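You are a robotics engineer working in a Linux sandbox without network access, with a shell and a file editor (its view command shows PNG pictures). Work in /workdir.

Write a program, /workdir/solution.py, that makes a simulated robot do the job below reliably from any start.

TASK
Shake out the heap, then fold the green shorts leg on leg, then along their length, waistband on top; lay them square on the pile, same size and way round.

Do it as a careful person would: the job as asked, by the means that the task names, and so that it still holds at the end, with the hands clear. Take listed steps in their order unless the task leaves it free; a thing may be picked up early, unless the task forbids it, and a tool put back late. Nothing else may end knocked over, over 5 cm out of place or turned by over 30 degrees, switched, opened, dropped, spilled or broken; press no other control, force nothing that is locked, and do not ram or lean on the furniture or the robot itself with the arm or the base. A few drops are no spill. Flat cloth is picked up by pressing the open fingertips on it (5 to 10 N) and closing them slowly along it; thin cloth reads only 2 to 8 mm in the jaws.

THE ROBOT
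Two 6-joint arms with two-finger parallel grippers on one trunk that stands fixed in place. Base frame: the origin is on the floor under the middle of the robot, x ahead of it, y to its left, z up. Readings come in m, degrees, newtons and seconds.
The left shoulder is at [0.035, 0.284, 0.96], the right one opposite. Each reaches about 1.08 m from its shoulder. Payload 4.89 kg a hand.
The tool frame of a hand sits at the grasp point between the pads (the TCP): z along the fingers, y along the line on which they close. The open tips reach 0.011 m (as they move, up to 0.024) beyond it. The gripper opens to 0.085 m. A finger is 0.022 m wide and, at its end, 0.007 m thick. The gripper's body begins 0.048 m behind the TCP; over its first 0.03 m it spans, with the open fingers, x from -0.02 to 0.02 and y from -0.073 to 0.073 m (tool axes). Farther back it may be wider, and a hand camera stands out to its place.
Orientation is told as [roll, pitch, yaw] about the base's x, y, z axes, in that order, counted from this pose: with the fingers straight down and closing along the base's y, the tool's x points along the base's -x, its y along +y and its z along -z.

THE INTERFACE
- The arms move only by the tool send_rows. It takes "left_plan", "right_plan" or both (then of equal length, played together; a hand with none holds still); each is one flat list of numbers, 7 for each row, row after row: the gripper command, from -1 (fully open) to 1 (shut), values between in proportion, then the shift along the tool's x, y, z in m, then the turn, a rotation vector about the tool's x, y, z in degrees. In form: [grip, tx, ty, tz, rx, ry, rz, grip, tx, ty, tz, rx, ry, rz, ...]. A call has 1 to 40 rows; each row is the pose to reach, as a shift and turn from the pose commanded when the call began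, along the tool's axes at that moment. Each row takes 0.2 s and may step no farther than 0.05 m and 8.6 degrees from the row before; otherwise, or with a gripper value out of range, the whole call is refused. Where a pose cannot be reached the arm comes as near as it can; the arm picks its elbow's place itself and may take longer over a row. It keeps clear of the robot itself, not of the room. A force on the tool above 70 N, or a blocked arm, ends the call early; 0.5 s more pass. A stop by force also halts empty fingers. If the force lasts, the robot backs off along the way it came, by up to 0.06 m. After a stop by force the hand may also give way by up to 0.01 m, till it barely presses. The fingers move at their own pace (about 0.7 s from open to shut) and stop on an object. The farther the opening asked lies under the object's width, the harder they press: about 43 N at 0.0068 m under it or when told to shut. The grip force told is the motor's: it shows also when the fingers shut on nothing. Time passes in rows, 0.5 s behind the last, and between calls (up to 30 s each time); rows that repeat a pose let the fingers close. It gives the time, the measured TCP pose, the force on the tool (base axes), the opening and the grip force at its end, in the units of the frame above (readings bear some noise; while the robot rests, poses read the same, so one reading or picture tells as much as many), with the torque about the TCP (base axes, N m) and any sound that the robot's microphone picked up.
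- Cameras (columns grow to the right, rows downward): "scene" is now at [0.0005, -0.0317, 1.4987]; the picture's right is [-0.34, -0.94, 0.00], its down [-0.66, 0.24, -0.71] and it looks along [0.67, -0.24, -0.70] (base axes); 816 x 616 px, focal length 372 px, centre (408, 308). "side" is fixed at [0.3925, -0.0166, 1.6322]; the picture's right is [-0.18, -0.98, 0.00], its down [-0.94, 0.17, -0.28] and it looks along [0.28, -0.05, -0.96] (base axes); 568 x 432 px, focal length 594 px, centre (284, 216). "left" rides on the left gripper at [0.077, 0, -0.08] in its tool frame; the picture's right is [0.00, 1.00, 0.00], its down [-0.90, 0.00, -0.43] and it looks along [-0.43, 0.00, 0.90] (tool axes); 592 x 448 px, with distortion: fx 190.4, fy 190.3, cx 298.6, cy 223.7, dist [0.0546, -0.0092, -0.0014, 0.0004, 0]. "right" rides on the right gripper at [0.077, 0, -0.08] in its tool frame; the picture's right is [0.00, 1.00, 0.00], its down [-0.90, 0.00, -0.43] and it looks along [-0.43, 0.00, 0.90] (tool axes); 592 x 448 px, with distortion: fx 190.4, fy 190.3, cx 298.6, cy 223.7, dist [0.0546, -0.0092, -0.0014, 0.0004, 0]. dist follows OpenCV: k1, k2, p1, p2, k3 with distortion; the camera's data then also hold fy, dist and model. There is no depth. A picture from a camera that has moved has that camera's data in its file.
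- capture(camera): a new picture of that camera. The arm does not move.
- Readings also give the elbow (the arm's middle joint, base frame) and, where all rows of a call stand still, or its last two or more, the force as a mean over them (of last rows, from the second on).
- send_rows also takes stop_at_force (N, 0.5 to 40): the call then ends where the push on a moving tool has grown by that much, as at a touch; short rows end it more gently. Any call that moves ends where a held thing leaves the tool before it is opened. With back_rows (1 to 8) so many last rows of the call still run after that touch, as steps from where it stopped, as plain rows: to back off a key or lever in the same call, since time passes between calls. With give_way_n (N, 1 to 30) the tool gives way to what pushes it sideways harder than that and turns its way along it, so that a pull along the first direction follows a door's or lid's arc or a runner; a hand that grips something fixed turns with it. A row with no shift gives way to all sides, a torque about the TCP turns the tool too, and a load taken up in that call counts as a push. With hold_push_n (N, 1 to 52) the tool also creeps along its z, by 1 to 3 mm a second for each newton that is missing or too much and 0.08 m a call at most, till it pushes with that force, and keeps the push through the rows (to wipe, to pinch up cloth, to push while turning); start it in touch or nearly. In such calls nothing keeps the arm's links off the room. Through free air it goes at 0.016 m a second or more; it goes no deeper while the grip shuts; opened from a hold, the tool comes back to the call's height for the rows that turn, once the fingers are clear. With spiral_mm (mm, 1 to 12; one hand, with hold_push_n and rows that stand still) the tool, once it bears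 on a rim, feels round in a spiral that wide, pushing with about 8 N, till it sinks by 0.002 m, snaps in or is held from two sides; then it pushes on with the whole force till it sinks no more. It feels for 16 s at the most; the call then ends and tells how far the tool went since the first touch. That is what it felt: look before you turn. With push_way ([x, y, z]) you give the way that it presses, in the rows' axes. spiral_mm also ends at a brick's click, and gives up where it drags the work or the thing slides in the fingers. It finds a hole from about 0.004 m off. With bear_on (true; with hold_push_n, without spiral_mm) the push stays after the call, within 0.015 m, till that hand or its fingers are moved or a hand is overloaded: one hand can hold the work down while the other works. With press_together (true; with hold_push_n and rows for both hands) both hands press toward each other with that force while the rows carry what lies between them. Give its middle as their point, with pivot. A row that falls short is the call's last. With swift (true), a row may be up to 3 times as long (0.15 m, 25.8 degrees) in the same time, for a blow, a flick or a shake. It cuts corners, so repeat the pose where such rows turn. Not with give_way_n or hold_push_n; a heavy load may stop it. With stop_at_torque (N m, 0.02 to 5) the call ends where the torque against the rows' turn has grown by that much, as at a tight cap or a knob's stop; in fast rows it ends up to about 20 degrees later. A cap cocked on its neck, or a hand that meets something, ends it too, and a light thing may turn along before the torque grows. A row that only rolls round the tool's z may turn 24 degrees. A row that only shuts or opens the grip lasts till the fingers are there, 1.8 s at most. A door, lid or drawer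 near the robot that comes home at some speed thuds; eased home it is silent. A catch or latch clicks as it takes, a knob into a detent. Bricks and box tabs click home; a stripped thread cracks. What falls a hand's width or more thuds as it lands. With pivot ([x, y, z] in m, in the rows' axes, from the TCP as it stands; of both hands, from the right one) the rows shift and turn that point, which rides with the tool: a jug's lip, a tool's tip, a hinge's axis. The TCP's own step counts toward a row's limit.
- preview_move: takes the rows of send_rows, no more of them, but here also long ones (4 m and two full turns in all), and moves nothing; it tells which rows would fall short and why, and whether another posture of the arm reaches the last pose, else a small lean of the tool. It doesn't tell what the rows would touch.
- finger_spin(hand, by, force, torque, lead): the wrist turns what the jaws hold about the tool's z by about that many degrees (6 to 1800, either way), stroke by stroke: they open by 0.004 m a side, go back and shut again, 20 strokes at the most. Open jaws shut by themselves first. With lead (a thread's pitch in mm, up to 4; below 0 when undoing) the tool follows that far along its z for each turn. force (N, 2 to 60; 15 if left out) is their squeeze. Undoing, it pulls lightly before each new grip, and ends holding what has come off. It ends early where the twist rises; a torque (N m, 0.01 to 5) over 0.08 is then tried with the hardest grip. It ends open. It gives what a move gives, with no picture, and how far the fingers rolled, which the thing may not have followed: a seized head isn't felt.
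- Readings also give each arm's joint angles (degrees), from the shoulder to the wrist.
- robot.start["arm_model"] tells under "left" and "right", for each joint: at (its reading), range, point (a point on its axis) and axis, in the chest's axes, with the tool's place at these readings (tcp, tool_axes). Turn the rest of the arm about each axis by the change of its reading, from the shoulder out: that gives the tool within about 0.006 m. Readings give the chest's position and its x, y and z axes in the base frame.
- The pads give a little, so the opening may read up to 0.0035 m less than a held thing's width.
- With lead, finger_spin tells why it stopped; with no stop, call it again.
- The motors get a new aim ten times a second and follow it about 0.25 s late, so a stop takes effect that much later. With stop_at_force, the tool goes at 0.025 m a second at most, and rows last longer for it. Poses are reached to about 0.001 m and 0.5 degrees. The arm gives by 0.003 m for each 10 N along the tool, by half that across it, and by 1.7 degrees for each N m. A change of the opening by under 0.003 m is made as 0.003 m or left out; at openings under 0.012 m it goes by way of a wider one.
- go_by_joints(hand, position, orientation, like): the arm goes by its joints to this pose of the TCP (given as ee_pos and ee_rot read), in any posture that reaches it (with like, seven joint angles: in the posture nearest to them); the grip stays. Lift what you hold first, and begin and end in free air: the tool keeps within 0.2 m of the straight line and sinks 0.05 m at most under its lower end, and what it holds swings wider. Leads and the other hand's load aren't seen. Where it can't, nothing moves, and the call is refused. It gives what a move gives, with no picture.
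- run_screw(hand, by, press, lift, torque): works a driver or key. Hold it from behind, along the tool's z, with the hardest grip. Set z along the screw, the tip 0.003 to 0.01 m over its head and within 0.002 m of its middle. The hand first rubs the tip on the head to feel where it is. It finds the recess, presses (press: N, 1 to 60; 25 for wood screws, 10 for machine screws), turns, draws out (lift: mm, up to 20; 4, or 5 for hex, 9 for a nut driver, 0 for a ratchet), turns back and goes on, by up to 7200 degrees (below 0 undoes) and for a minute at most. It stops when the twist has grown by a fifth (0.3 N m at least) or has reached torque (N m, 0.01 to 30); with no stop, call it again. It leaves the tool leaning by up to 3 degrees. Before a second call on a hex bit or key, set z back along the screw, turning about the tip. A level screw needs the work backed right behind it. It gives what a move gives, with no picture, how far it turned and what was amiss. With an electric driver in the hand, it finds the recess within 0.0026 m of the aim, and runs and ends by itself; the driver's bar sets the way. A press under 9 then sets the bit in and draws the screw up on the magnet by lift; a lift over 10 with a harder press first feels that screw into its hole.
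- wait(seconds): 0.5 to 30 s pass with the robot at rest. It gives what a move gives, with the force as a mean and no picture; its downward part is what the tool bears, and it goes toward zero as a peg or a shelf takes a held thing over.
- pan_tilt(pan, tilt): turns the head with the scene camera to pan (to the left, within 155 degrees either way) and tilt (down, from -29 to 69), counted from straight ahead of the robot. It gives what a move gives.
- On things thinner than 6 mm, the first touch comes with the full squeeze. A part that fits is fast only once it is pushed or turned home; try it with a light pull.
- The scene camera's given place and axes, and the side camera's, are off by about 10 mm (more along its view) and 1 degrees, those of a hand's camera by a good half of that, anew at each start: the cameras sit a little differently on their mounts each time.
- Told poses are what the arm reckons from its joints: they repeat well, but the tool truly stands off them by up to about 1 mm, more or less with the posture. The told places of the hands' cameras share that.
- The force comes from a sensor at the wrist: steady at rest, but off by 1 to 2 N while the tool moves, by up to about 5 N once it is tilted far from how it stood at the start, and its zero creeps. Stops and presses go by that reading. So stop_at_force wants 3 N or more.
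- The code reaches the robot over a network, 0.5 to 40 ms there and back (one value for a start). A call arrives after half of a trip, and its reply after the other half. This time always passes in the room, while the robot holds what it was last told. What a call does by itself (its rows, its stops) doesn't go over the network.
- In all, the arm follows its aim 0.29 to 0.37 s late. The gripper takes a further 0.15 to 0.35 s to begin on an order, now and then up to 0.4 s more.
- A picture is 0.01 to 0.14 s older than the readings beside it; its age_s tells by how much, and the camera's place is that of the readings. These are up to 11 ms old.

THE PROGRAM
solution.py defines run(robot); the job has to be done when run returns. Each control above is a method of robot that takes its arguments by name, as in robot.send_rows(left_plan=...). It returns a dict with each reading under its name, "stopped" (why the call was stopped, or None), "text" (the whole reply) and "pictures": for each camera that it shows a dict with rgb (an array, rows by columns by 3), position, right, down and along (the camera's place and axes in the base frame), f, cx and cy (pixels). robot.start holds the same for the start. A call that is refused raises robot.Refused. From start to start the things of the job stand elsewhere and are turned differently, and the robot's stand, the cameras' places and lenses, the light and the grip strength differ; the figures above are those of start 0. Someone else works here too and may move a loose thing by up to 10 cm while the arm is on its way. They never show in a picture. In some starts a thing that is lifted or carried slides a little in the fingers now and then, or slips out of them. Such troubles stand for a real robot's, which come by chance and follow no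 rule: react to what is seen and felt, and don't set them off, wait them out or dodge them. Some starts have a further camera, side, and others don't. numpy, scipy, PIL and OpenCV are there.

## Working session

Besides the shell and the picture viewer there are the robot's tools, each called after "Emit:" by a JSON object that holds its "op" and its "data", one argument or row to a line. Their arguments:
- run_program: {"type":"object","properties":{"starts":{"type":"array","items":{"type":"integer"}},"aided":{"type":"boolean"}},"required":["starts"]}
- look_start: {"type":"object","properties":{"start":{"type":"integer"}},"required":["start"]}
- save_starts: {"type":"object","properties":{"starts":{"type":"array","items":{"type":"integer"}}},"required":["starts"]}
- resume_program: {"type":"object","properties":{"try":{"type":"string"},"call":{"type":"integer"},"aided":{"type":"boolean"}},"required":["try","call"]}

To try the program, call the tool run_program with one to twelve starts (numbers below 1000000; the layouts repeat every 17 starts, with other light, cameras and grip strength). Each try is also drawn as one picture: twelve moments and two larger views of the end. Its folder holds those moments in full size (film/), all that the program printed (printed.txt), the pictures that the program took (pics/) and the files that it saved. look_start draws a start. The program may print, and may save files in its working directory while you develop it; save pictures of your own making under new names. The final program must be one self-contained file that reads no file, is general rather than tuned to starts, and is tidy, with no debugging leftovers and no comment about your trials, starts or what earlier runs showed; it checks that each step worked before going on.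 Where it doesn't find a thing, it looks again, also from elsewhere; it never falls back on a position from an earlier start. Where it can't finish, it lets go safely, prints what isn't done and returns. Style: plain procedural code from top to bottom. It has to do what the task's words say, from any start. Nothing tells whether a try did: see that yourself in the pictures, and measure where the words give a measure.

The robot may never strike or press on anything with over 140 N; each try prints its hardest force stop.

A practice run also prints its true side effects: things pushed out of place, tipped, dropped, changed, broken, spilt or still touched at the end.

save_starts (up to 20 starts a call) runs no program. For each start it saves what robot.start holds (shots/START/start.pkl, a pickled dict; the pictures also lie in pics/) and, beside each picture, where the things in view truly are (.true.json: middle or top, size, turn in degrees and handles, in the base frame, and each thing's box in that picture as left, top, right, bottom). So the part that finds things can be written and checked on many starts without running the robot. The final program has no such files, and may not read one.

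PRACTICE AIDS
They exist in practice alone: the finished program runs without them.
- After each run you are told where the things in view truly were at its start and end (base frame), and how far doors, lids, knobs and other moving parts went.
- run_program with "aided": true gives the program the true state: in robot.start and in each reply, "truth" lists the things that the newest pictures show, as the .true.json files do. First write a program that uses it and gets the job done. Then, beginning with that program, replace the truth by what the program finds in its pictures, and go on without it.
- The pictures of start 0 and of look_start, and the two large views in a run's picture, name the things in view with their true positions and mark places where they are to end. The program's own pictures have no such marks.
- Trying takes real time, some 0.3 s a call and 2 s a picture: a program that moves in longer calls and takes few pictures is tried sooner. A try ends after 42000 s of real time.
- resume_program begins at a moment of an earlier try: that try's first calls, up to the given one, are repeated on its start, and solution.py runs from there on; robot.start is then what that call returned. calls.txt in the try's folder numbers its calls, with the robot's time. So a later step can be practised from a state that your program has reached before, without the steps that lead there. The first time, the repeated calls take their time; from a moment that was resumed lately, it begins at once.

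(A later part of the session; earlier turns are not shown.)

```bash
cd /workdir && cat src/b_survey.py
```

```text
# ---------------------------------------------------------------- the table, the pile and the heap

def cloth_level(pictures):
    """The height at which the green things of different pictures fall on each other."""
    xy = grid([0.7, 0.15], 0.8, 0.01)
    levels = np.arange(0.5, 1.0, 0.01)
    scores = []
    for z in levels:
        green = [sample(p, "green", xy, z) * sample(p, "free", xy, z) for p in pictures]
        free = [sample(p, "free", xy, z) for p in pictures]
        pairs = [(i, k) for i in range(len(pictures)) for k in range(i)]
        both = sum((green[i] * green[k]).sum() for i, k in pairs)
        either = sum((np.maximum(green[i], green[k]) * free[i] * free[k]).sum() for i, k in pairs)
        scores.append(both / (either + 50))
    return levels[np.argmax(scores)]


def find_things(pictures, z):
    """The frame of the pile and the middle of the heap; None for what is not seen."""
    things = [ring for p in pictures for ring in outlines(p, [0.7, 0.15], z, 0.9, 0.004) if 0.02 < area(ring) < 0.2]
    fits = [match(ring, PACK, range(0, 360, 45)) for ring in things]
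    if not fits or min(error for _, error in fits) > 0.014:
        return None, None
    pile = min(fits, key=lambda fit: fit[1])[0]
    middle = to_base(pile, PACK.mean(0))
    others = np.array([ring.mean(0) for ring in things if np.linalg.norm(ring.mean(0) - middle) > 0.22])
    if not len(others):
        return pile, None
    votes = np.linalg.norm(others[:, None] - others, axis=2) < 0.12
    return pile, others[votes[np.argmax(votes.sum(1))]].mean(0)


def pile_distance(xy, pile=None):
    """How far places lie outside the pile and the board under it."""
    beyond = np.abs(to_frame(S["pile"] if pile is None else pile, xy) - MIDDLE) - BOARD
    return np.linalg.norm(np.maximum(beyond, 0), axis=-1) + np.minimum(beyond.max(-1), 0)


def find_edges(pictures, heap):
    """The table's edges, as (outward normal, offset): the first long sharp lines around the heap and the pile."""
    step, bins = 0.005, 150
    middle = (2 * heap + to_base(S["pile"], PACK.mean(0))) / 3
    xy = grid(middle, bins * step, step)
    maps = []
    for p in pictures:
        bare = (sample(p, "free", xy, S["table"]) > 0.99) & (sample(p, "green", xy, S["table"]) < 0.01)
        bare = cv2.erode((bare & (pile_distance(xy) > 0)).astype(np.uint8), np.ones((9, 9), np.uint8)) > 0
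        fine, coarse, tint = (np.stack(np.gradient(cv2.GaussianBlur(sample(p, layer, xy, S["table"]), (0, 0), blur)), -1)[bare]
                              for layer, blur in (("light", 0.7), ("light", 3.5), ("warmth", 1.0)))
        fine *= (np.linalg.norm(fine, axis=-1) > 1.7 * np.linalg.norm(coarse, axis=-1))[:, None]
        maps.append(((fine / 0.025, tint / 0.06), xy[bare] - middle))

    def lines(angle):
        """By picture and distance: along what share of a line the brightness or the colour jumps."""
        shares = []
        for slopes, place in maps:
            across = place @ way(angle)
            near = (np.abs(place @ way(angle + 90)) < 0.35) & (across > 0) & (across < bins * step)
            index = (across[near] / step).astype(int)
            count = np.bincount(index, minlength=bins)
            jumps = [np.clip(slope[near] @ way(angle), -1, 1) for slope in slopes]
            total = np.max([np.abs(np.bincount(index, jump, minlength=bins)) for jump in jumps], 0)
            shares.append(np.where(count > 40, total / np.maximum(count, 70), np.nan))
        return np.array(shares)

    angles = np.arange(0, 90, 1.0)
    angle = angles[np.argmax([sum(np.nansum(lines(a + k) ** 2) for k in (0, 90, 180, 270)) for a in angles])]
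    edges = []
    for outward in angle + np.arange(0, 360, 90):
        shares = lines(outward)
        spread = cv2.dilate(np.nan_to_num(shares), np.ones((1, 7)))
        votes = (spread.max(0) + spread.sum(0) / np.maximum(np.isfinite(shares).sum(0), 2)) / 2
        offsets = middle @ way(outward) + (np.arange(bins) + 0.5) * step
        inside = max(heap @ way(outward) + 0.12, (to_base(S["pile"], PACK) @ way(outward)).max())
        strong = np.nonzero((votes > 0.57) & (offsets > inside))[0]
        if len(strong):
            edges.append((way(outward), offsets[strong[0]] + 3 * step))
    return edges


def edge_distance(xy):
    """How far places lie inside the table's edges."""
    return np.min([offset - xy @ normal for normal, offset in S["edges"]] + [np.ones(xy.shape[:-1])], 0)


def wall_distance(xy):
    """How far places lie before the table's far edge, where a wall may stand."""
    return np.min([offset - xy @ normal for normal, offset in S["edges"] if normal[0] > 0.5 and offset > 0.6]
                  + [np.ones(xy.shape[:-1])], 0)


def free_distance(xy):
    return np.minimum(edge_distance(xy), pile_distance(xy))


def best_place(spots, hands, angles, liked, later=None):
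    """The frame that best keeps spots (u, v, margin) on free table and points (hand, u, v, reach) within reach.

    Its axis also keeps clear of a later place of the pile. Returns it with a measure of how badly it does so.
    """
    x, y, angle = (a.ravel() for a in np.meshgrid(np.arange(0.3, 1.1, 0.01), np.arange(-0.6, 0.7, 0.01), angles))
    origin, along, left = np.c_[x, y], way(angle).T, way(angle + 90).T
    spots = np.vstack([spots, np.mean(spots, 0) + [0, 0, 0.07]])
    lacks = [margin - free_distance(origin + u * along + v * left) for u, v, margin in spots]
    if later is not None:
        lacks += [2 * (0.01 - pile_distance(origin + u * along, later)) for u in np.linspace(-LENGTH, 0, 5)]
    for h, u, v, reach in hands:
        place = origin + u * along + v * left
        distance = np.linalg.norm(place - BASE[h], axis=1)
        lacks += [2 * (distance - reach), 0.38 - distance, 2 * (0.1 - wall_distance(place))]
    cost = np.exp(np.array(lacks) / 0.025).sum(0) + 0.5 * ((angle - liked) / 30) ** 2
    return np.r_[origin[cost.argmin()], angle[cost.argmin()]], cost.min()


def touch_table(xy, level):
    """Feels the height of the table at a bare spot."""
    h = nearer_hand(xy)
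    S["table"] = level
    go({h: reachable(h, xy, 0.07, 0), OTHER[h]: parked(OTHER[h])}, opening={h: OPEN})
    if not go(shifted([h], [0, 0, -0.17]), stop_at_force=4):
        raise Trouble("no table is felt")
    go({h: pose_of(h)}, {h: pose_of(h)}, {h: pose_of(h)}, hold_push_n=4)
    pose = pose_of(h)
    S["table"] = pose[2] + axes(pose)[2, 2] * tip_length(OPEN) + 0.001
    log("touched %.4f" % S["table"])  #dev
    go({h: moved(h, pose, [0, 0, 0.2])})


def nearer_hand(xy):
    return min(HANDS, key=lambda h: np.linalg.norm(xy - BASE[h]))


def look(xy, distance, yaw=0.0, h=None):
    """A picture from above; the other hand steps aside unless it holds cloth."""
    h = h or nearer_hand(xy)
    poses = []
    for lean in range(0, 50, 5):
        pose = np.r_[0, 0, 0, wrap(yaw, bearing(h, xy), 180), lean * way(bearing(h, xy))]
        pose[:3] = np.r_[xy, S["table"]] - axes(pose) @ [0.077 - 0.1 * distance, 0, distance - 0.08]
        poses.append(pose)
    pose = max(poses, key=lambda pose: min(posture(h, pose)[0], 0))
    go(with_other({h: pose}), opening={h: OPEN})
    return take(h)


def look_at_pile(yaw=None):
    """Finds the pile anew from above, and returns that picture."""
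    for distance in (0.45, 0.6):
        middle = to_base(S["pile"], MIDDLE)
        picture = look(middle, distance, S["pile"][2] if yaw is None else yaw, "left")
        rings = outlines(picture, middle, S["table"] + PILE_HEIGHT)
        fits = [match(ring, PACK, S["pile"][2] + np.array([-25, 0, 25])) for ring in rings
                if np.linalg.norm(ring.mean(0) - middle) < 0.2]
        if fits: log("pile %s %.4f" % (fits[0][0].round(3), fits[0][1]))  #dev
        if fits and min(error for _, error in fits) < 0.02:
            S["pile"] = min(fits, key=lambda fit: fit[1])[0]
            break
    return picture


def true_left_camera():
    """Sees the pile from two sides, which tells how the left hand's camera sits on its mount."""
    terms, middles = [], []
    for turn in (75, -75):
        look_at_pile(bearing("left", to_base(S["pile"], MIDDLE)) + turn)
        R = axes(pose_of("left"))
        terms.append(np.c_[np.eye(2), np.outer(R[:2, 2] / R[2, 2], R[2, :2]) - R[:2, :2]])
        middles.append(to_base(S["pile"], MIDDLE))
    middle, shift = np.linalg.solve(np.vstack(terms), np.concatenate(middles)).reshape(2, 2)
    log("camera shift %s" % shift.round(4))  #dev
    if np.linalg.norm(shift) < 0.025:
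        S["camera shift"] = shift
        S["pile"][:2] += middle - middles[1]


def survey():
    """Finds the table, the pile and the heap."""
    pictures = []
    for x, y, lean, pan in ((0.6, 0.07, -5, 0), (0.52, 0.2, 15, 25), (0.52, -0.15, 15, -25)):
        go({h: np.r_[x, y + 0.28 * SIDE[h], 1.25, 0, lean, 0] for h in HANDS}, opening={h: OPEN for h in HANDS})
        S["reading"] = S["robot"].pan_tilt(pan=pan, tilt=40)
        pictures += [take(camera) for camera in ("left", "right", "scene")]
        level = cloth_level(pictures)
        S["pile"], heap = find_things(pictures, level + PILE_HEIGHT / 2)
        if heap is not None:
            break
    else:
        raise Trouble("the heap and the pile are not both seen")
    S["table"], S["work"], S["shorts"] = level - 0.02, heap, heap
    xy = grid(heap, 0.5, 0.02).reshape(-1, 2)
    S["edges"] = find_edges(pictures, heap)
    room = np.minimum(free_distance(xy), np.linalg.norm(xy - heap, axis=1) - 0.15)
    reach = np.min([np.linalg.norm(xy - BASE[h], axis=1) for h in HANDS], 0)
    touch_table(xy[np.argmax(np.minimum(room, 0.09) - np.maximum(np.abs(reach - 0.68) - 0.2, 0) - 0.01 * reach)], level)
    true_left_camera()
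    S["edges"] = find_edges(pictures, heap)
    log("survey level %.2f pile %s edges %s work %s" % (level, S["pile"].round(3), [(round(heading(n)), round(float(o), 2)) for n, o in S["edges"]], S["work"]))  #dev


# ---------------------------------------------------------------- the pile

def push_pile(shift):
    """Pushes the board at one edge with shut fingers, on a line through its middle, and notes how far it went."""
    pile = S["pile"]
    push = to_frame(pile, pile[:2] + shift)
    axis = np.argmax(np.abs(push))
    push[1 - axis] = np.clip(push[1 - axis], -0.45 * abs(push[axis]), 0.45 * abs(push[axis]))
    shift, facing = to_base(pile, push) - pile[:2], pile[2] + heading(np.eye(2)[axis] * push)
    touch = to_base(pile, MIDDLE - push * (BOARD[axis] + 0.002) / abs(push[axis]))
    spots = touch - 0.03 * unit(shift), touch + shift
    nearer = nearer_hand(touch + shift / 2 + [0, 0.1])
    for h in (nearer, OTHER[nearer]):
        start, end = (on_tips(h, xy, 0.003, facing, 0, 4 * way(facing), way(facing + 90), 45) for xy in spots)
        if np.abs(np.array([tips(start)[:2], tips(end)[:2]]) - spots).max() < 0.012:
            break
    else:
        raise Trouble("the edge of the pile is out of reach")
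    go(with_other({h: moved(h, start, [0, 0, 0.14])}), opening={h: 0})
    go({h: start + [0, 0, 0.075, 0, 0, 0]})
    if go({h: start}, stop_at_force=10) and pose_of(h)[2] > start[2] + 0.005:
        raise Trouble("something lies beside the pile")
    go({h: end}, step=0.02)
    log("pushed %s" % shift.round(3))  #dev
    back = end - np.r_[0.03 * way(facing), 0, 0, 0, 0]
    go({h: back}, {h: moved(h, back, [0, 0, 0.15])})
    S["pile"] = pile + np.r_[shift, 0]
    look_at_pile()
    S["offset"] = S["offset"] + to_base(S["pile"], MIDDLE) - to_base(pile, MIDDLE)


def slide_pile(offset, within):
    """Slides the pile till it stands by this offset from its own place."""
    look_at_pile()
    for _ in range(4):
        if np.linalg.norm(offset - S["offset"]) < within:
            return
        push_pile(offset - S["offset"])
    raise Trouble("the pile does not slide")


def laying(pile, span):
    """The stations that lay the shorts on the pile from their second fold, the waistband far away."""
    frame = np.r_[to_base(pile, [0, -0.033 - span / 2]), pile[2]]
    return [pair(frame, u, span, PILE_HEIGHT + height, mirrored(-90), lean) for u, height, lean in
            ((0.265, 0.282, 0), (0.27, 0.235, 10), (0.155, 0.136, 20), (0.059, 0.05, 30), (0.025, 0.012, 30))]


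def stacking_shift(ring):
    """The least shift of the pile after which both hands reach over all of it, clear of an outline."""
    places = []
    for u in np.arange(-7, 14) * 0.02:
        for v in np.arange(-28, 1) * 0.02:
            pile = np.r_[to_base(S["pile"], [u, v]), S["pile"][2]]
            overhang = -edge_distance(to_base(pile, MIDDLE + BOARD * [[-1, -1], [-1, 1], [1, -1], [1, 1]])).min()
            gap = pile_distance(ring, pile).min()
            reach = np.linalg.norm(to_base(pile, [0.27, -0.255]) - BASE["right"])
            pull = np.linalg.norm(to_base(pile, MIDDLE + [BOARD[0] - u, 0]) - BASE["left"]) if u < 0 else 0.0
            if reach < 1.06 and overhang < 0.09:
                lacks = 3 * max(reach - 1.02, 0) + 10 * max(0.015 - gap, 0) + 5 * max(pull - 0.88, 0)
                back = to_frame(S["pile"], pile[:2] + S["offset"])
                places.append((np.abs([[u, v], back]).mean(0) @ [1.5, 1] + 0.3 * bool(u or v) + lacks, pile))
    for cost, pile in sorted(places, key=lambda place: place[0]):
        stations = laying(pile, 0.22)
        stations.append({h: pose + np.r_[-0.04 * way(pile[2]), 0.025, 0, 0, 0] for h, pose in stations[-1].items()})
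        shift = pile[:2] - S["pile"][:2]
        if (min(map(arm_gap, stations)) > (0.025 if shift.any() else 0.008)
                and all(pose[4:] @ way(pile[2]) > 5 for pose in stations[-1].values())):
            log("stacking cost %.2f %s" % (cost, to_frame(S["pile"], pile[:2]).round(2)))  #dev
            return shift
    raise Trouble("the pile is out of reach")


def bring_pile_near(ring):
    look_at_pile()
    for _ in range(5):
        shift = stacking_shift(ring)
        if not shift.any():
            return
        push_pile(shift)
    raise Trouble("the pile does not come within reach")


def flat_place(later=None):
    """The frame in which the shorts are to lie flat, and how far the pile has to go aside for them."""
    spots = [(u, side * v, margin) for u, v, margin in ((0, 0.2, 0.02), (-RISE, 0.28, -0.01), (-0.44, 0.28, -0.03)) for side in (1, -1)]
    spots.append((-0.44, 0.28, 0.01))
    hands = [("left", 0, 0.17, 0.99), ("right", 0, -0.17, 1.03), ("left", 0, -0.19, 1.06), ("left", -0.37, 0.17, 1.0),
             ("right", -0.44, 0.27, 1.04), ("right", -0.46, -0.28, 1.0)]
    home, places = S["pile"], []
    for distance in (0, 0.05, 0.1, 0.15, 0.2):
        offset = distance * way(home[2] + 90)
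        S["pile"] = home + np.r_[offset, 0]
        frame, cost = best_place(spots, hands, np.arange(-30, 26, 5), 7, later)
        if not distance or np.linalg.norm(to_base(S["pile"], [MIDDLE[0], 0.073]) - BASE["left"]) < 0.98:
            places.append((cost + (distance > 0) + 4 * distance, frame, offset))
    S["pile"] = home
    log("places %s" % [(round(float(c), 1), f.round(2).tolist()) for c, f, _ in places])  #dev
    return min(places, key=lambda place: place[0])[1:]


def make_room():
    """Plans the work place so that the pile can later come within reach beside the once folded shorts."""
    fold = to_base(flat_place()[0], np.linspace([0, 0], [-LENGTH, 0], 10))
    S["flat"], S["aside"] = flat_place(S["pile"] + np.r_[stacking_shift(fold), 0])
    S["work"] = to_base(S["flat"], [-0.2, 0])
    S["reading"] = S["robot"].pan_tilt(pan=float(heading(S["work"])), tilt=36)
```

```bash
cd /workdir && head -c 29000 src/c_fold.py
```

```text
# ---------------------------------------------------------------- handling cloth

def pinch_pose(h, xy, closing, yaw_near, opening, lean=(0, 0), height=0.002):
    """Both open fingertips on the cloth at xy, to close along the given angle."""
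    wanted = wrap(closing - 90, yaw_near, 180)
    for yaw in np.linspace(wanted, wrap(bearing(h, xy), wanted, 180), 5):
        pose = on_tips(h, xy, height, yaw, opening, lean, way(yaw), 42)
        if np.linalg.norm(tips(pose, opening)[:2] - xy) < 0.012:
            return pose
    raise Trouble("the cloth is out of the %s hand's reach" % h)


def pinch(poses, opening, force=7, hover=0.1, least=0.0008):
    """Presses the open fingertips on the cloth and closes them slowly; wider again where they catch too little."""
    go(with_other({h: moved(h, pose, [0, 0, hover]) for h, pose in poses.items()}), opening={h: opening for h in poses})
    empty = list(poses)
    for gap in (opening, opening + 0.012, min(opening + 0.024, OPEN)):
        go({h: poses[h] + [0, 0, 0.015, 0, 0, 0] for h in empty}, {h: poses[h] for h in empty}, opening={h: gap for h in empty})
        log("at")  #dev
        play({h: [(pose_of(h), row) for row in (gap, gap, gap, gap / 2, 0)] for h in empty}, hold_push_n=force)
        log("pinched")  #dev
        empty = [h for h in poses if width(h) < (least if gap == opening else 0.0008)]
        if not empty:
            S["holding"] |= set(poses)
            return
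        go(shifted(empty, [0, 0, 0.02]), opening={h: gap for h in empty})
    release({h: [0, 0, 0.02] for h in poses})
    raise Trouble("the fingers catch no cloth")


def release(back, opening=0.035, apart=0.0):
    """Opens and draws the hands out of the cloth, by hand along the given shift, then upward."""
    set_jaws(list(back), opening)
    out = {h: moved(h, pose_of(h), shift) for h, shift in back.items()}
    go(out, {h: moved(h, pose, [0, apart * SIDE[h], 0.12]) for h, pose in out.items()})
    log("released")  #dev


def smooth_out(outward):
    """Undoes a pinch: the inner fingertips stay on the cloth while the outer ones stroke its corners flat."""
    paths = {}
    for h, angle in outward.items():
        now = pose_of(h)
        paths[h] = [(on_tips(h, tips(now)[:2] + gap / 2 * way(angle), 0.002, now[3], gap, now[4:]), gap)
                    for gap in (0.004, 0.014, 0.024, 0.034, 0.044)]
    S["holding"] -= set(outward)
    play(paths)
    log("smoothed")  #dev


def shake(hands, depth, times):
    low, high = shifted(hands, [0, 0, -depth]), shifted(hands, [0, 0, 0])
    play({h: [(pose[h], 0) for pose in (low, low, high, high) * times] for h in hands}, swift=True)
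    log("shaken")  #dev


def between_hands():
    return tips(pose_of("left")) - tips(pose_of("right"))


def stretch(longest):
    """Parts the hands till the cloth between them is just taut; returns that distance."""
    line = between_hands()

    def pull():
        return np.subtract(S["reading"]["right_force"], S["reading"]["left_force"]) @ unit(line) / 2

    slack, more = min(pull(), 2.0), longest - np.linalg.norm(line)
    if more > 0.004:
        go({h: moved(h, pose_of(h), SIDE[h] * more / 2 * unit(line)) for h in HANDS}, stop_at_force=3.5)
    log("stretched %.3f %.1f" % (np.linalg.norm(between_hands()), pull() - slack))  #dev
    return np.linalg.norm(between_hands()) - 0.0012 * max(pull() - slack, 0)


def pair(frame, u, span, height, yaws, lean=0):
    """Both hands side by side across a frame, as near to u as they reach; they point inward when they are close."""
    inward = np.clip((0.29 - span) / 0.007, 0, 22)
    for back in np.arange(0, 0.3, 0.02) * np.sign(to_base(frame, [u, 0])[0] - 0.6):
        spots = {h: to_base(frame, [u - back, SIDE[h] * span / 2]) for h in HANDS}
        poses = {h: on_tips(h, spots[h], height, np.clip(frame[2] + yaws[h], *bearing(h, spots[h]) + np.array([-135, 135])), 0,
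                            lean * way(frame[2]) + inward * way(frame[2] - 90 * SIDE[h])) for h in HANDS}
        if all(np.linalg.norm(tips(poses[h])[:2] - spots[h]) < 0.002 for h in HANDS):
            break
    return poses


def mirrored(yaw):
    return {h: yaw * SIDE[h] for h in HANDS}


def held_frame():
    """The frame between the two hands, with the left one on its left, and their distance."""
    line = between_hands()[:2]
    return np.r_[tips(pose_of("left"))[:2] - line / 2, wrap(heading(line) - 90)], np.linalg.norm(line)


def carry(frame, u, height, yaws):
    """The stations that take the cloth in both hands up to a place, a little slack between them."""
    start, span = held_frame()
    end = np.r_[to_base(frame, [u, 0]), frame[2]]
    low = {h: tips(pose_of(h))[2] - S["table"] for h in HANDS}
    turns = {h: pose_of(h)[3] - start[2] for h in HANDS}
    stations = []
    for share in (0.25, 0.5, 0.75, 1):
        turned = {h: turns[h] + share * (yaws[h] - turns[h]) for h in HANDS}
        poses = {h: pair(start + share * (end - start), 0, span - 0.02 * (span > 0.25), low[h] + share ** 0.7 * (height - low[h]), turned)[h] for h in HANDS}
        stations.append(poses)
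    return stations


def let_go():
    """Clears the hands; what they still hold is laid out where the work place has the most room."""
    if len(S["holding"]) == 2:
        set_jaws(["right"], 0.05)
    idle = [h for h in HANDS if h not in S["holding"]]
    set_jaws(idle, 0.05)
    go({h: reachable(h, pose_of(h)[:2] + [0, 0.05 * SIDE[h]], max(pose_of(h)[2] - S["table"], 0.2), pose_of(h)[3]) for h in idle},
       {h: parked(h) for h in idle})
    for h in list(S["holding"]):
        frame, now = S["flat"], pose_of(h)
        v = max(np.arange(-0.15, 0.11, 0.05), key=lambda v: free_distance(to_base(frame, [[-0.1, v], [-0.25, v]])).min())
        go({h: reachable(h, now[:2], max(now[2] - S["table"], 0.5), now[3])},
           *[{h: reachable(h, to_base(frame, [u, v]), height, frame[2])} for u, height in ((-0.1, 0.65), (-0.28, 0.08))])
        release({h: [0, 0, 0.05]}, OPEN)
        S["shorts"] = to_base(frame, [-0.18, v])


def take_off_pile():
    S["stacked"] = False
    spot = to_base(S["pile"], [0.07, -0.12])
    pinch({"left": pinch_pose("left", spot, S["pile"][2], S["pile"][2] - 90, 0.06, height=PILE_HEIGHT + 0.015)}, 0.06)
    let_go()


# ---------------------------------------------------------------- shaking out

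def shorts_in(picture, xy, half=0.55, step=0.0025):
    """The outline of the shorts in a picture, or None."""
    rings = [ring for ring in outlines(without_pile(picture), xy, S["table"] + 0.006, half, step)
             if edge_distance(ring.mean(0)) > -0.03]
    return rings[0] if rings else None


def see_shorts(distance, yaw=0.0, h=None):
    """A picture of the shorts on the table, and their outline in it."""
    for xy in (S["shorts"], S["work"], S["work"] + [-0.15, -0.15], S["work"] + [0.1, 0.3]):
        for tries_left in (1, 0):
            picture = look(xy, distance, yaw, h)
            ring = shorts_in(picture, xy)
            if ring is None or area(ring) < 0.015:
                break
            S["shorts"] = (ring.max(0) + ring.min(0)) / 2
            if np.linalg.norm(S["shorts"] - xy) < 0.09 or not tries_left:
                return picture, ring
            xy = S["shorts"]
    raise Trouble("the shorts are not seen")


def see_part(xy, distance, yaw, h):
    """A close picture of the shorts around a place, and their outline in it."""
    for spot, height in ((xy, distance), (S["work"], 0.55)):
        picture = look(spot, height, yaw, h)
        ring = shorts_in(picture, spot, 0.4, 0.002)
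        if ring is not None:
            return picture, ring
    raise Trouble("the spread shorts are not seen")


def take_tip(ring, score, h=None, ahead=None, yaw=None):
    """Pinches the tip of an outline that has the best score among those that lie free and within reach."""
    reach = np.min([np.linalg.norm(ring - BASE[hand], axis=1) for hand in ([h] if h else HANDS)], 0)
    score = score - 3 * np.maximum(0.01 - free_distance(ring), 0) - 3 * np.maximum(reach - (1.0 if h else 0.9), 0)
    index = np.argmax(score - 3 * np.maximum(0.08 - wall_distance(ring), 0))
    tip = ring[index]
    inward = way(heading(ring[(index + 14) % len(ring)] - ring[index - 14]) + 90)
    h = h or nearer_hand(tip)
    across = heading(inward) if ahead is None else ahead + np.clip(wrap(heading(inward) - ahead), -35, 35)
    S["tips"].append(tip)
    pinch({h: pinch_pose(h, tip + 0.028 * inward, across + 90, bearing(h, tip) if yaw is None else yaw, 0.05, height=0.003)}, 0.05)
    return h


def hanging(frame, top):
    """Where the head sees cloth hang in the upright plane across a frame: how far to the left, and how far under the top."""
    picture = without_pile(take("scene"))
    side, drop = np.meshgrid(np.arange(-0.35, 0.35, 0.005), np.arange(0, 0.8, 0.005))
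    plane = np.concatenate([to_base(frame, side[..., None] * [0, 1]), top - drop[..., None]], -1)
    pixels = project(picture, plane).astype(np.float32)
    mask = (cv2.remap(picture["green"], pixels[..., 0], pixels[..., 1], cv2.INTER_LINEAR) > 0.5).astype(np.uint8)
    count, labels = cv2.connectedComponents(cv2.morphologyEx(mask, cv2.MORPH_CLOSE, np.ones((7, 3), np.uint8)))
    sizes = np.bincount(labels[drop < 0.4], minlength=count + 1)[1:]
    if sizes.max() < 60:
        raise Trouble("no cloth is seen hanging from the hands")
    cloth = labels == 1 + np.argmax(sizes)
    return side[cloth], drop[cloth]


def take_lowest_point(h, twist):
    """Shakes the shorts from one hand, trails their lowest point on the table and takes it with the other."""
    other, away = OTHER[h], 90 * SIDE[h]
    frame = best_place([(-0.08, 0, 0.03), (0.05, 0.1, 0.03), (0.05, -0.1, 0.03), (0.35, 0, 0)],
                       [(other, 0, 0, 0.9), (h, -0.03, 0, 0.88), (h, 0.4, 0, 0.9)], away + np.arange(-30, 31, 15), away)[0]
    yaw, top = twist * SIDE[h], to_base(frame, [-0.03, 0])
    go({h: reachable(h, (pose_of(h)[:2] + top) / 2, 0.35, (pose_of(h)[3] + yaw) / 2), other: parked(other)},
       {h: reachable(h, top, 0.78, yaw)}, opening={other: OPEN})
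    shake([h], 0.1, 2)
    hand = pose_of(h)
    length = np.clip(hanging(np.r_[hand[:2], heading(hand)], hand[2])[1].max(), 0.3, 0.72)
    log("hang %.3f" % length)  #dev
    yaw_other, u = (frame[2], 0.07) if twist < 0 else (frame[2] + 180 * SIDE[other], 0.0)
    go({h: reachable(h, top, length + 0.02, yaw)},
       {h: reachable(h, to_base(frame, [0.4, 0]), max(length - 0.25, 0.1), yaw, -20 * way(frame[2])),
        other: reachable(other, to_base(frame, [u, 0]), 0.27, yaw_other)})
    for _ in range(3):
        ring = shorts_in(take(other), to_base(frame, [0.1, 0]), 0.35)
        height = pose_of(h)[2] - S["table"]
        if ring is not None and (height < 0.13 or to_frame(frame, ring)[:, 0].min() < to_frame(frame, pose_of(h)[:2])[0] - 0.2):
            return take_tip(ring, -to_frame(frame, ring)[:, 0], other, frame[2], yaw_other)
        further = {h: moved(h, pose_of(h), np.r_[0.07 * way(frame[2]), -min(0.12, height - 0.08)])}
        if ring is None:
            further = {hand: moved(hand, pose_of(hand), shift) for hand, shift in
                       ((h, [0, 0, -min(0.08, height - 0.08)]), (other, np.r_[0.08 * way(frame[2]), 0.03]))}
        go(further)
    raise Trouble("the trailing end is not seen")


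def spread(yaws):
    """Shakes the shorts between the hands and lays them down, their lowest part far away; returns how far left that hung."""
    frame = S["flat"]
    go(*carry(frame, -0.25, 0.6, yaws))
    span = stretch(0.57)
    shake(HANDS, 0.08, 1)
    side, drop = hanging(held_frame()[0], tips(pose_of("left"))[2])
    depth = np.clip(drop.max(), 0.25, 0.6)
    back = min(depth, 0.45, 0.42 + edge_distance(to_base(frame, [-0.45, 0])))
    height = 0.1 + (depth - back) / 0.75
    log("depth %.2f low %.3f back %.2f height %.2f" % (depth, np.average(side, weights=drop + 0.01), back, height))  #dev
    go(pair(frame, 0, span, depth + 0.02, yaws, 20), pair(frame, -0.09, span, depth - 0.08, yaws, 20),
       pair(frame, -back, span - 0.02, height, yaws, 15), pair(frame, 0.04 - back, span - 0.02, 0.09, yaws, 15))
    log("spread")  #dev
    take("scene")  #dev
    return np.average(side, weights=drop + 0.01)


def find_waist(picture, ring):
    """The waistband's edge from its left corner to its right one, or None.

    It is straight, has its seam as a thin dark line beside it and the body of the shorts behind it.
    """
    ahead, behind = np.roll(ring, -6, 0) - ring, ring - np.roll(ring, 6, 0)
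    bend = wrap(heading(ahead.T) - heading(behind.T))
    inward = way(heading((ahead + behind).T) + 90).T
    depths = BAND + np.arange(-0.014, 0.0341, 0.002)
    light = sample(picture, "light", ring[:, None] + inward[:, None] * depths[:, None], S["table"] + 0.005)
    light = sum(np.roll(light, k, 0) for k in range(-2, 3)) / 5
    dip = (np.minimum(light[:, :-6], light[:, 6:]) - light[:, 3:-3]).max(1)
    seam = np.clip((dip - 0.005) / 0.012, 0, 1)
    corners = np.nonzero((bend > 35) & (bend >= np.max([np.roll(bend, k) for k in range(-5, 6)], 0)))[0]
    best, waist = 0.83, None
    for first in corners:
        for last in corners:
            index = np.arange(first, last + 1 + len(ring) * (last < first))[::-1] % len(ring)
            edge = ring[index]
            chord, frame = np.linalg.norm(edge[0] - edge[-1]), waist_frame(edge)
            if not 0.31 < chord < 0.42 or len(index) > chord / 0.004 * 1.2 or abs(wrap(frame[2] - S["flat"][2])) > 60:
                continue
            crook = np.abs(to_frame(frame, edge)[:, 0]).max()
            body = to_base(frame, np.stack(np.meshgrid(-np.arange(0.03, 0.12, 0.01), np.linspace(-0.45, 0.45, 20) * chord), -1))
            filled = sample(picture, "green", body, S["table"] + 0.005).mean()
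            score = seam[index[6:-6]].mean() - 2 * abs(chord - 0.375) - 25 * max(crook - 0.042, 0) - 3 * (1 - filled)
            log("edge %.2f seam %.2f chord %.3f crook %.3f filled %.2f" % (score, seam[index[6:-6]].mean(), chord, crook, filled))  #dev
            if score > best:
                best, waist = score, edge
    dev_waist(waist, best)  #dev
    return waist


def waist_frame(edge):
    """The frame between the corners of the waistband; u runs away from the legs."""
    return np.r_[(edge[0] + edge[-1]) / 2, heading(edge[0] - edge[-1]) - 90]


def corner(ring, angle):
    """The index of the point of an outline that lies farthest along an angle."""
    return np.argmax(ring @ way(angle))


def waist_corners(ring, angle):
    return {h: ring[corner(ring, angle + 45 * SIDE[h])] for h in HANDS}


def lift_heap():
    """Takes the heap by a tip and then by the point that hangs lowest; returns the hand which holds that."""
    ring = see_shorts(0.6)[1]
    log("see heap")  #dev
    tried = sum(np.linalg.norm(ring - tip, axis=1) < 0.04 for tip in S["tips"])
    return take_lowest_point(take_tip(ring, np.linalg.norm(ring - ring.mean(0), axis=1) - 0.2 * tried), -50)


def open_up(h):
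    """Changes the hold from corner to corner until the waistband lies open; returns its frame.

    Held by both hems, the shorts lay their waistband down. Held otherwise, they lay down a hem, which is taken next.
    Each change twists them, so after two they are left to unwind from one hand.
    """
    frame = S["flat"]
    for _ in range(3):
        set_jaws([OTHER[h]], OPEN)
        h = take_lowest_point(h, 70)
        yaws, doubt = mirrored(70), 0.0
        for _ in range(2):
            low = spread(yaws)
            h = "left" if low > doubt * SIDE[h] else "right"
            release({h: np.r_[0.03 * way(frame[2] + 90 * SIDE[h]), 0.04]}, OPEN)
            picture, ring = see_part(to_base(frame, [-0.13, low]), 0.36, frame[2], h)
            log("see spread")  #dev
            edge = find_waist(picture, ring)
            if edge is not None:
                release({OTHER[h]: [0, 0, 0.04]}, OPEN)
                return waist_frame(edge)
            take_tip(ring, to_frame(frame, ring)[:, 0], h, frame[2] + 180, frame[2])
            yaws, doubt = {h: 0, OTHER[h]: -110 * SIDE[OTHER[h]]}, 0.02
    raise Trouble("the waistband does not show")


def lay_flat(waist):
    """Takes the waistband by both corners, shakes the shorts and lays them out, the legs toward the robot."""
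    corners = waist_corners(see_part(to_base(waist, [-0.05, 0]), 0.42, waist[2], "left")[1], waist[2])
    dev_corners(corners)  #dev
    if not 0.29 < np.linalg.norm(corners["left"] - corners["right"]) < 0.43:
        raise Trouble("the corners of the waistband are not seen")
    frame, yaws = S["flat"], mirrored(-45)
    angle = heading(corners["left"] - corners["right"]) - 90
    inward = {h: angle - 130 * SIDE[h] for h in HANDS}
    pinch({h: pinch_pose(h, corners[h] + 0.03 * way(inward[h]), inward[h], angle + yaws[h], 0.044) for h in HANDS}, 0.044,
          least=0.0026)
    yaws = mirrored(-40)
    go(*carry(frame, -0.4, 0.6, yaws))
    span = stretch(2 * WAIST - 0.018)
    shake(HANDS, 0.12, 2)
    take("scene")  #dev
    go(*[pair(frame, u, span, height, yaws, lean) for u, height, lean in
         ((-0.52, 0.46, 0), (-0.26, 0.23, -10), (-0.07, 0.06, -10), (-0.025, 0.02, 0), (-0.025, 0.004, 0))])
    smooth_out({h: frame[2] + 50 * SIDE[h] for h in HANDS})
    release({h: [0, 0, 0.03] for h in HANDS}, 0.044)


def crossings(points, axis, value):
    """Where an outline crosses the line on which one coordinate has this value: the other one, sorted."""
    side = points[:, axis] > value
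    found = np.sort(points[side != np.roll(side, 1), 1 - axis])
    if not len(found):
        raise Trouble("the shorts do not lie as expected")
    return found


def see_flat():
    """The outline of the spread shorts, the frame of their waistband and, by side, the inner and outer edge of the leg."""
    S["shorts"] = to_base(S["flat"], [-LENGTH / 2, 0])
    ring = see_shorts(0.56, S["flat"][2], "left")[1]
    frame = waist_frame(list(waist_corners(ring, S["flat"][2]).values()))
    edges = crossings(to_frame(frame, ring), 0, -0.39)
    inner = {h: edges[SIDE[h] * edges > SIDE[h] * edges.mean()] for h in HANDS}
    legs = {h: np.sort(SIDE[h] * inner[h])[[0, -1]] if len(inner[h]) > 1 else np.r_[0, SIDE[h] * inner[h]] for h in HANDS}
    log("see flat %.3f %s" % (area(ring), [leg.round(3).tolist() for leg in legs.values()]))  #dev
    return ring, frame, legs


def stroke_outward(h, frame, u, start, end, height):
    """Strokes outward with shut fingers, just clear of the smooth cloth, which turns back an edge that lies folded on it."""
    outward = frame[2] + 90 * SIDE[h]
    line = to_base(frame, [[u, SIDE[h] * v] for v in np.linspace(start, end, 20)])
    line = line[pile_distance(line) > min(0.03, pile_distance(line[0]) - 0.001)]
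    poses = [on_tips(h, xy, z, outward - 180 * SIDE[h], 0, 15 * way(outward)) for xy, z in
             ((line[0], 0.06), (line[0], height), (line[len(line) * 2 // 3], height), (line[-1], height + 0.004), (line[-1], 0.07))]
    go(with_other({h: poses[0]}), opening={h: 0})
    go(*[{h: pose} for pose in poses[1:]], step=0.03)
    log("stroked %s %.2f" % (h, u))  #dev


def shake_out():
    """Leaves the shorts spread flat, and returns their outline; what slips from one hand is taken on from the other."""
    h = lift_heap()
    for tries_left in (2, 1, 0):
        try:
            lay_flat(open_up(h))
            break
        except Slip as slip:
            log("slip %s" % slip)  #dev
            if not tries_left or not S["holding"]:
                raise
            (h,) = S["holding"]
    ring, frame, legs = see_flat()
    for u, height in ((-0.41, 0.007), (-0.32, 0.006)):
        narrow = {h: (inner, outer) for h, (inner, outer) in legs.items() if outer - inner < LEG - 0.03}
        for h, (inner, outer) in narrow.items():
            stroke_outward(h, frame, u, max(2 * outer - inner - LEG - 0.035, inner + 0.005), inner + LEG + 0.01, height)
        if narrow:
            ring, frame, legs = see_flat()
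    demand(area(ring) > 0.203 and min(map(np.ptp, legs.values())) > LEG - 0.035, "the shorts do not lie flat")
    return ring


# ---------------------------------------------------------------- folding

def turning_over(poses, ends, yaws, leans):
    """The stations of an arc from the pinching poses to the given places, turns and leans."""
    stations = []
    for share, rise in ((0.1, 0.25), (0.3, 0.65), (0.5, 0.85), (0.7, 0.65), (0.9, 0.25), (1, 0)):
        station = {}
        for h, pose in poses.items():
            line = ends[h] - tips(pose)[:2]
            station[h] = on_tips(h, ends[h] - (1 - share) * line, 0.018 + rise * np.linalg.norm(line) / 2, pose[3] + share * (yaws[h] - pose[3]),
                                 0.026 * share, pose[4:] + share ** 2 * (leans[h] - pose[4:]), most=50)
        stations.append(station)
    return stations


def fold_leg_on_leg(ring):
    """Turns the left half over onto the right one, by its corners at the waistband and at the hem."""
    angle, opening = S["flat"][2], 0.042
    waist = waist_corners(ring, angle)
    dev_corners(waist)  #dev
    hem = corner(ring, angle + 135)
    while edge_distance(ring[hem]) < 0.005 and np.linalg.norm(ring[hem] - waist["left"]) > 0.36:
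        hem -= 1
    length = np.linalg.norm(ring[hem] - waist["left"])
    other_hem = waist["right"] + length * unit(ring[corner(ring, angle - 135)] - waist["right"])
    starts = {"left": to_base(np.r_[waist["left"], angle], [-0.018, -0.022]), "right": to_base(np.r_[ring[hem], angle], [0.03, -0.016])}
    ends = {"left": to_base(np.r_[waist["right"], angle], [-0.026, 0.07]), "right": to_base(np.r_[other_hem, angle], [0.03, 0.078])}
    yaws = {"left": angle - 40, "right": angle + 90}
    end_yaws = {"left": angle + 40, "right": angle + 90}
    out = {"left": way(angle - 50), "right": way(angle - 90)}
    end_leans = {h: 15 * out[h] for h in HANDS}
    plans = []
    for leans in ((10, 15), (20, 20), (20, 30), (25, 37)):
        poses = {h: pinch_pose(h, starts[h], yaws[h] - 90, yaws[h], opening, lean * way(yaws[h])) for h, lean in zip(HANDS, leans)}
        stations = turning_over(poses, ends, end_yaws, end_leans)
        plans.append((min(0.035, *map(arm_gap, [poses] + stations)), poses, stations))
    _, poses, stations = max(plans, key=lambda plan: plan[0])
    log("fold plan %s" % [round(float(plan[0]), 3) for plan in plans])  #dev
    pinch(poses, opening, hover=0.05)
    go(*stations, step=0.04)
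    take("scene"), log("folded")  #dev
    release({h: np.r_[0.015 * out[h], 0.03] for h in HANDS}, 0.03)


def see_half(h):
    """A picture of the once folded shorts, their frame at the waistband's end of the fold, and their outline in that."""
    frame = S["flat"]
    S["shorts"] = to_base(frame, [-LENGTH / 2, -0.13])
    picture, ring = see_shorts(0.5, frame[2], h)
    uv = to_frame(frame, ring)
    top = uv[:, 0].max()
    far, near = (crossings(uv, 0, top - u)[-1] for u in (0.07, 0.25))
    frame = np.r_[to_base(frame, [top - 0.07, far]), frame[2] + heading([0.18, far - near])]
    uv = to_frame(frame, ring)
    frame[:2] = to_base(frame, [np.mean([crossings(uv, 1, v)[-1] for v in (-0.04, -0.09, -0.14)]), 0])
    uv = to_frame(frame, ring)
    widths = np.array([np.ptp(crossings(uv, 0, u)) for u in (-0.04, -RISE, -0.38)])
    log("see half %s %s %s %.3f" % (widths.round(3), uv.min(0).round(3), uv.max(0).round(3), area(ring)))  #dev
    if np.abs(widths - [WAIST, HIP, HIP]).max() > 0.06:
        raise Trouble("the legs do not lie on each other")
    return picture, frame, uv


def outer_edge(uv, u):
    return uv[np.abs(uv[:, 0] - u) < 0.006, 1].min(initial=0)


def creased(picture, frame, uv, u):
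    """Whether a sharp light or dark line runs beside the outer edge of the once folded shorts, about u."""
    rows = [[[row, outer_edge(uv, row) + v] for v in np.arange(0.038, 0.148, 0.002)] for row in u + np.linspace(-0.03, 0.05, 9)]
    light = cv2.GaussianBlur(sample(picture, "light", to_base(frame, rows), S["table"] + 0.01), (5, 1), 1.0)
    bend = np.abs(light[:, 12:] + light[:, :-12] - 2 * light[:, 6:-6]).max(1)
    log("crease %.2f %.2f" % (u, np.median(bend)))  #dev
    return np.median(bend) > 0.38


def smooth_half():
    """The edge that was carried over arrives doubled back; strokes turn it out, and the last one the waistband's corner."""
    picture, frame, uv = see_half("right")
    for u, height in ((-0.405, 0.0115), (-0.22, 0.0115), (-0.36, 0.01), (-0.18, 0.01), (-0.41, 0.009)):
        if creased(picture, frame, uv, u):
            edge = -outer_edge(uv, u)
            stroke_outward("right", frame, u, edge - 0.16, edge + 0.005, height)
            picture, frame, uv = see_half("right")
    stroke_outward("right", frame, -0.04, 0.068, WAIST, 0.0135)
    picture, frame, uv = see_half("left")
    demand(not any(creased(picture, frame, uv, u) for u in (-0.38, -0.23)), "the folded shorts are not smooth")
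    demand(abs(uv[:, 1].min() + SIZE[1] + 0.01) < 0.024, "the folded shorts are not as wide as their pile")
    return to_base(frame, uv)


def fold_onto_pile():
    """Lifts the shorts across their crotch, so that waist and legs hang together, and lays them on the pile.

    Where one half lies wider than the other, the right hand keeps farther in, so that it takes both.
    """
    _, frame, uv = see_half("left")
    edge, fold = crossings(uv, 0, 0.02 - SIZE[0])[[0, -1]]
    sides = np.array([edge + np.clip(0.028 + 2 * (fold - edge - HIP + 0.018), 0.028, 0.05), fold - 0.03])
    log("sides %s edge %.3f" % (sides.round(3), edge))  #dev
    span, yaws = np.ptp(sides), mirrored(-90)
    line = np.r_[to_base(frame, [-SIZE[0] - 0.003, sides.mean()]), frame[2]]
    poses = pair(line, 0, span, 0.02, yaws)
    pinch({h: pinch_pose(h, tips(poses[h])[:2], line[2], poses[h][3], 0.072, poses[h][4:], 0.004) for h in HANDS}, 0.072, 10)
    go(pair(line, 0, span, 0.34, yaws), step=0.035)
    span = stretch(span + 0.012)
    take("scene"), log("pack up")  #dev
    stations = laying(S["pile"], span)
    go(stations[0], step=0.035)
    S["stacked"] = True
    go(*stations[1:], step=0.03)
    take("scene"), log("on pile")  #dev
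    release({h: np.r_[-0.04 * way(S["pile"][2]), 0.025] for h in HANDS}, 0.045, 0.1)


def check_stack():
    """Sees that the shorts do not stick out over the pile."""
    middle = to_base(S["pile"], MIDDLE)
    rings = outlines(look(middle, 0.45, S["pile"][2], "left"), middle, S["table"] + PILE_HEIGHT + 0.015)
    if not rings:
        raise Trouble("the pile is not seen")
    uv = to_frame(S["pile"], min(rings, key=lambda ring: np.linalg.norm(ring.mean(0) - middle)))
    take("scene"), log("see stacked %s %s" % (uv.min(0).round(3), uv.max(0).round(3)))  #dev
    demand((np.abs(uv - MIDDLE) - SIZE / 2).max() < 0.017, "the shorts stick out over the pile")


# ---------------------------------------------------------------- the job

def fold_and_stack():
    slide_pile(S["aside"], 0.03)
    fold_leg_on_leg(shake_out())
    bring_pile_near(smooth_half())
    fold_onto_pile()
    check_stack()


def keep_trying():
    """Does the job; after a step that did not work, it starts over from the heap."""
    for attempt in range(10):
        try:
            if attempt:
                let_go()
            if S["stacked"]:
                take_off_pile()
            fold_and_stack()
            return
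        except Trouble as trouble:
            log("trouble %s" % trouble)  #dev
            if S["reading"]["time"] > S["abort"]: raise  #dev
            if S["reading"]["time"] > PATIENCE:
                raise
    raise Trouble("too many attempts failed")


def tidy_up():
    """Leaves the hands empty and the pile in its own place."""
    if S["holding"] or min(pose_of(h)[2] for h in HANDS) < S["table"] + 0.15:
        let_go()
    if S["offset"].any():
        slide_pile(np.zeros(2), 0.025)
    log("end offset %s" % S["offset"].round(3))  #dev


def run(robot):
    S.update({"robot": robot, "reading": robot.start, "holding": set(), "wood": {}, "tips": [], "table": 0.0, "stacked": False,
              "opening": {h: OPEN for h in HANDS}, "camera shift": np.zeros(2), "offset": np.zeros(2)})
    dev_begin()  #dev
    try:
        survey()
        make_room()
        keep_trying()
    except Trouble as trouble:
        print("Not done:", trouble)
    except Cap: return print("cap")  #dev
    try:
        tidy_up()
    except Trouble as trouble:
        set_jaws(HANDS, OPEN)
        print("Not tidied up:", trouble)
```

```bash
cd /workdir && tail -c +29001 src/c_fold.py; cat src/z_dev.py
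```

```text
#dev-begin
class Cap(Exception): pass


def truth(name="hiking"):
    for t in S["reading"].get("truth") or []:
        if name in t["name"]:
            S["truth", name] = t
            break
    return S.get(("truth", name))


def dev_begin():
    S["t0"], S["n"], S["log"] = time.time(), 0, open("log.txt", "w")
    S["abort"], S["cap"] = 290, 430


def log(tag):
    r = S["reading"]
    S["tag"] = re.sub(r"\W+", "", tag.split()[0])
    print("[%s] real %.0f t %.1f" % (tag, time.time() - S["t0"], r["time"]), *["| %s %s f %s w %.4f" % (h[0], pose_of(h).round(3).tolist(), r[h + "_force"], width(h)) for h in HANDS], file=S["log"], flush=True)
    if r["time"] > S.get("cap", 275) and tag.startswith(("spread", "shaken")): raise Cap()
    t = truth()
    if t:
        print("    H", t["own_corners"][:2], "W", t["own_corners"][2:], "neck", t["neck"], "open", t["lies_open"], "top", t["top_z"], "corners", t["corners"], file=S["log"], flush=True)


def keep(picture, camera):
    S["n"] += 1
    with open("snap_%02d_%s_%s.pkl" % (S["n"], camera, S.get("tag")), "wb") as f:
        pickle.dump({**picture, "truth": truth(), "S": {k: S.get(k) for k in ("table", "pile", "edges", "wood", "flat", "shorts", "work", "offset", "camera shift")}, "reading": {k: v for k, v in S["reading"].items() if k not in ("pictures", "truth")}}, f)
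    print("    snap", S["n"], camera, file=S["log"], flush=True)


def dev_waist(edge, best):
    t = truth()
    if edge is None:
        log("no waist")
    elif t:
        W = np.array(t["own_corners"])[2:, :2]
        log("waist %.2f error %s" % (best, np.linalg.norm(edge[[0, -1], None] - W, axis=2).min(1).round(3)))


def dev_corners(corners):
    t = truth()
    if t:
        W = np.array(t["own_corners"])[2:, :2]
        log("corners %s" % [(c - W[np.argmin(np.linalg.norm(W - c, axis=1))]).round(3).tolist() for c in corners.values()])
#dev-end
```

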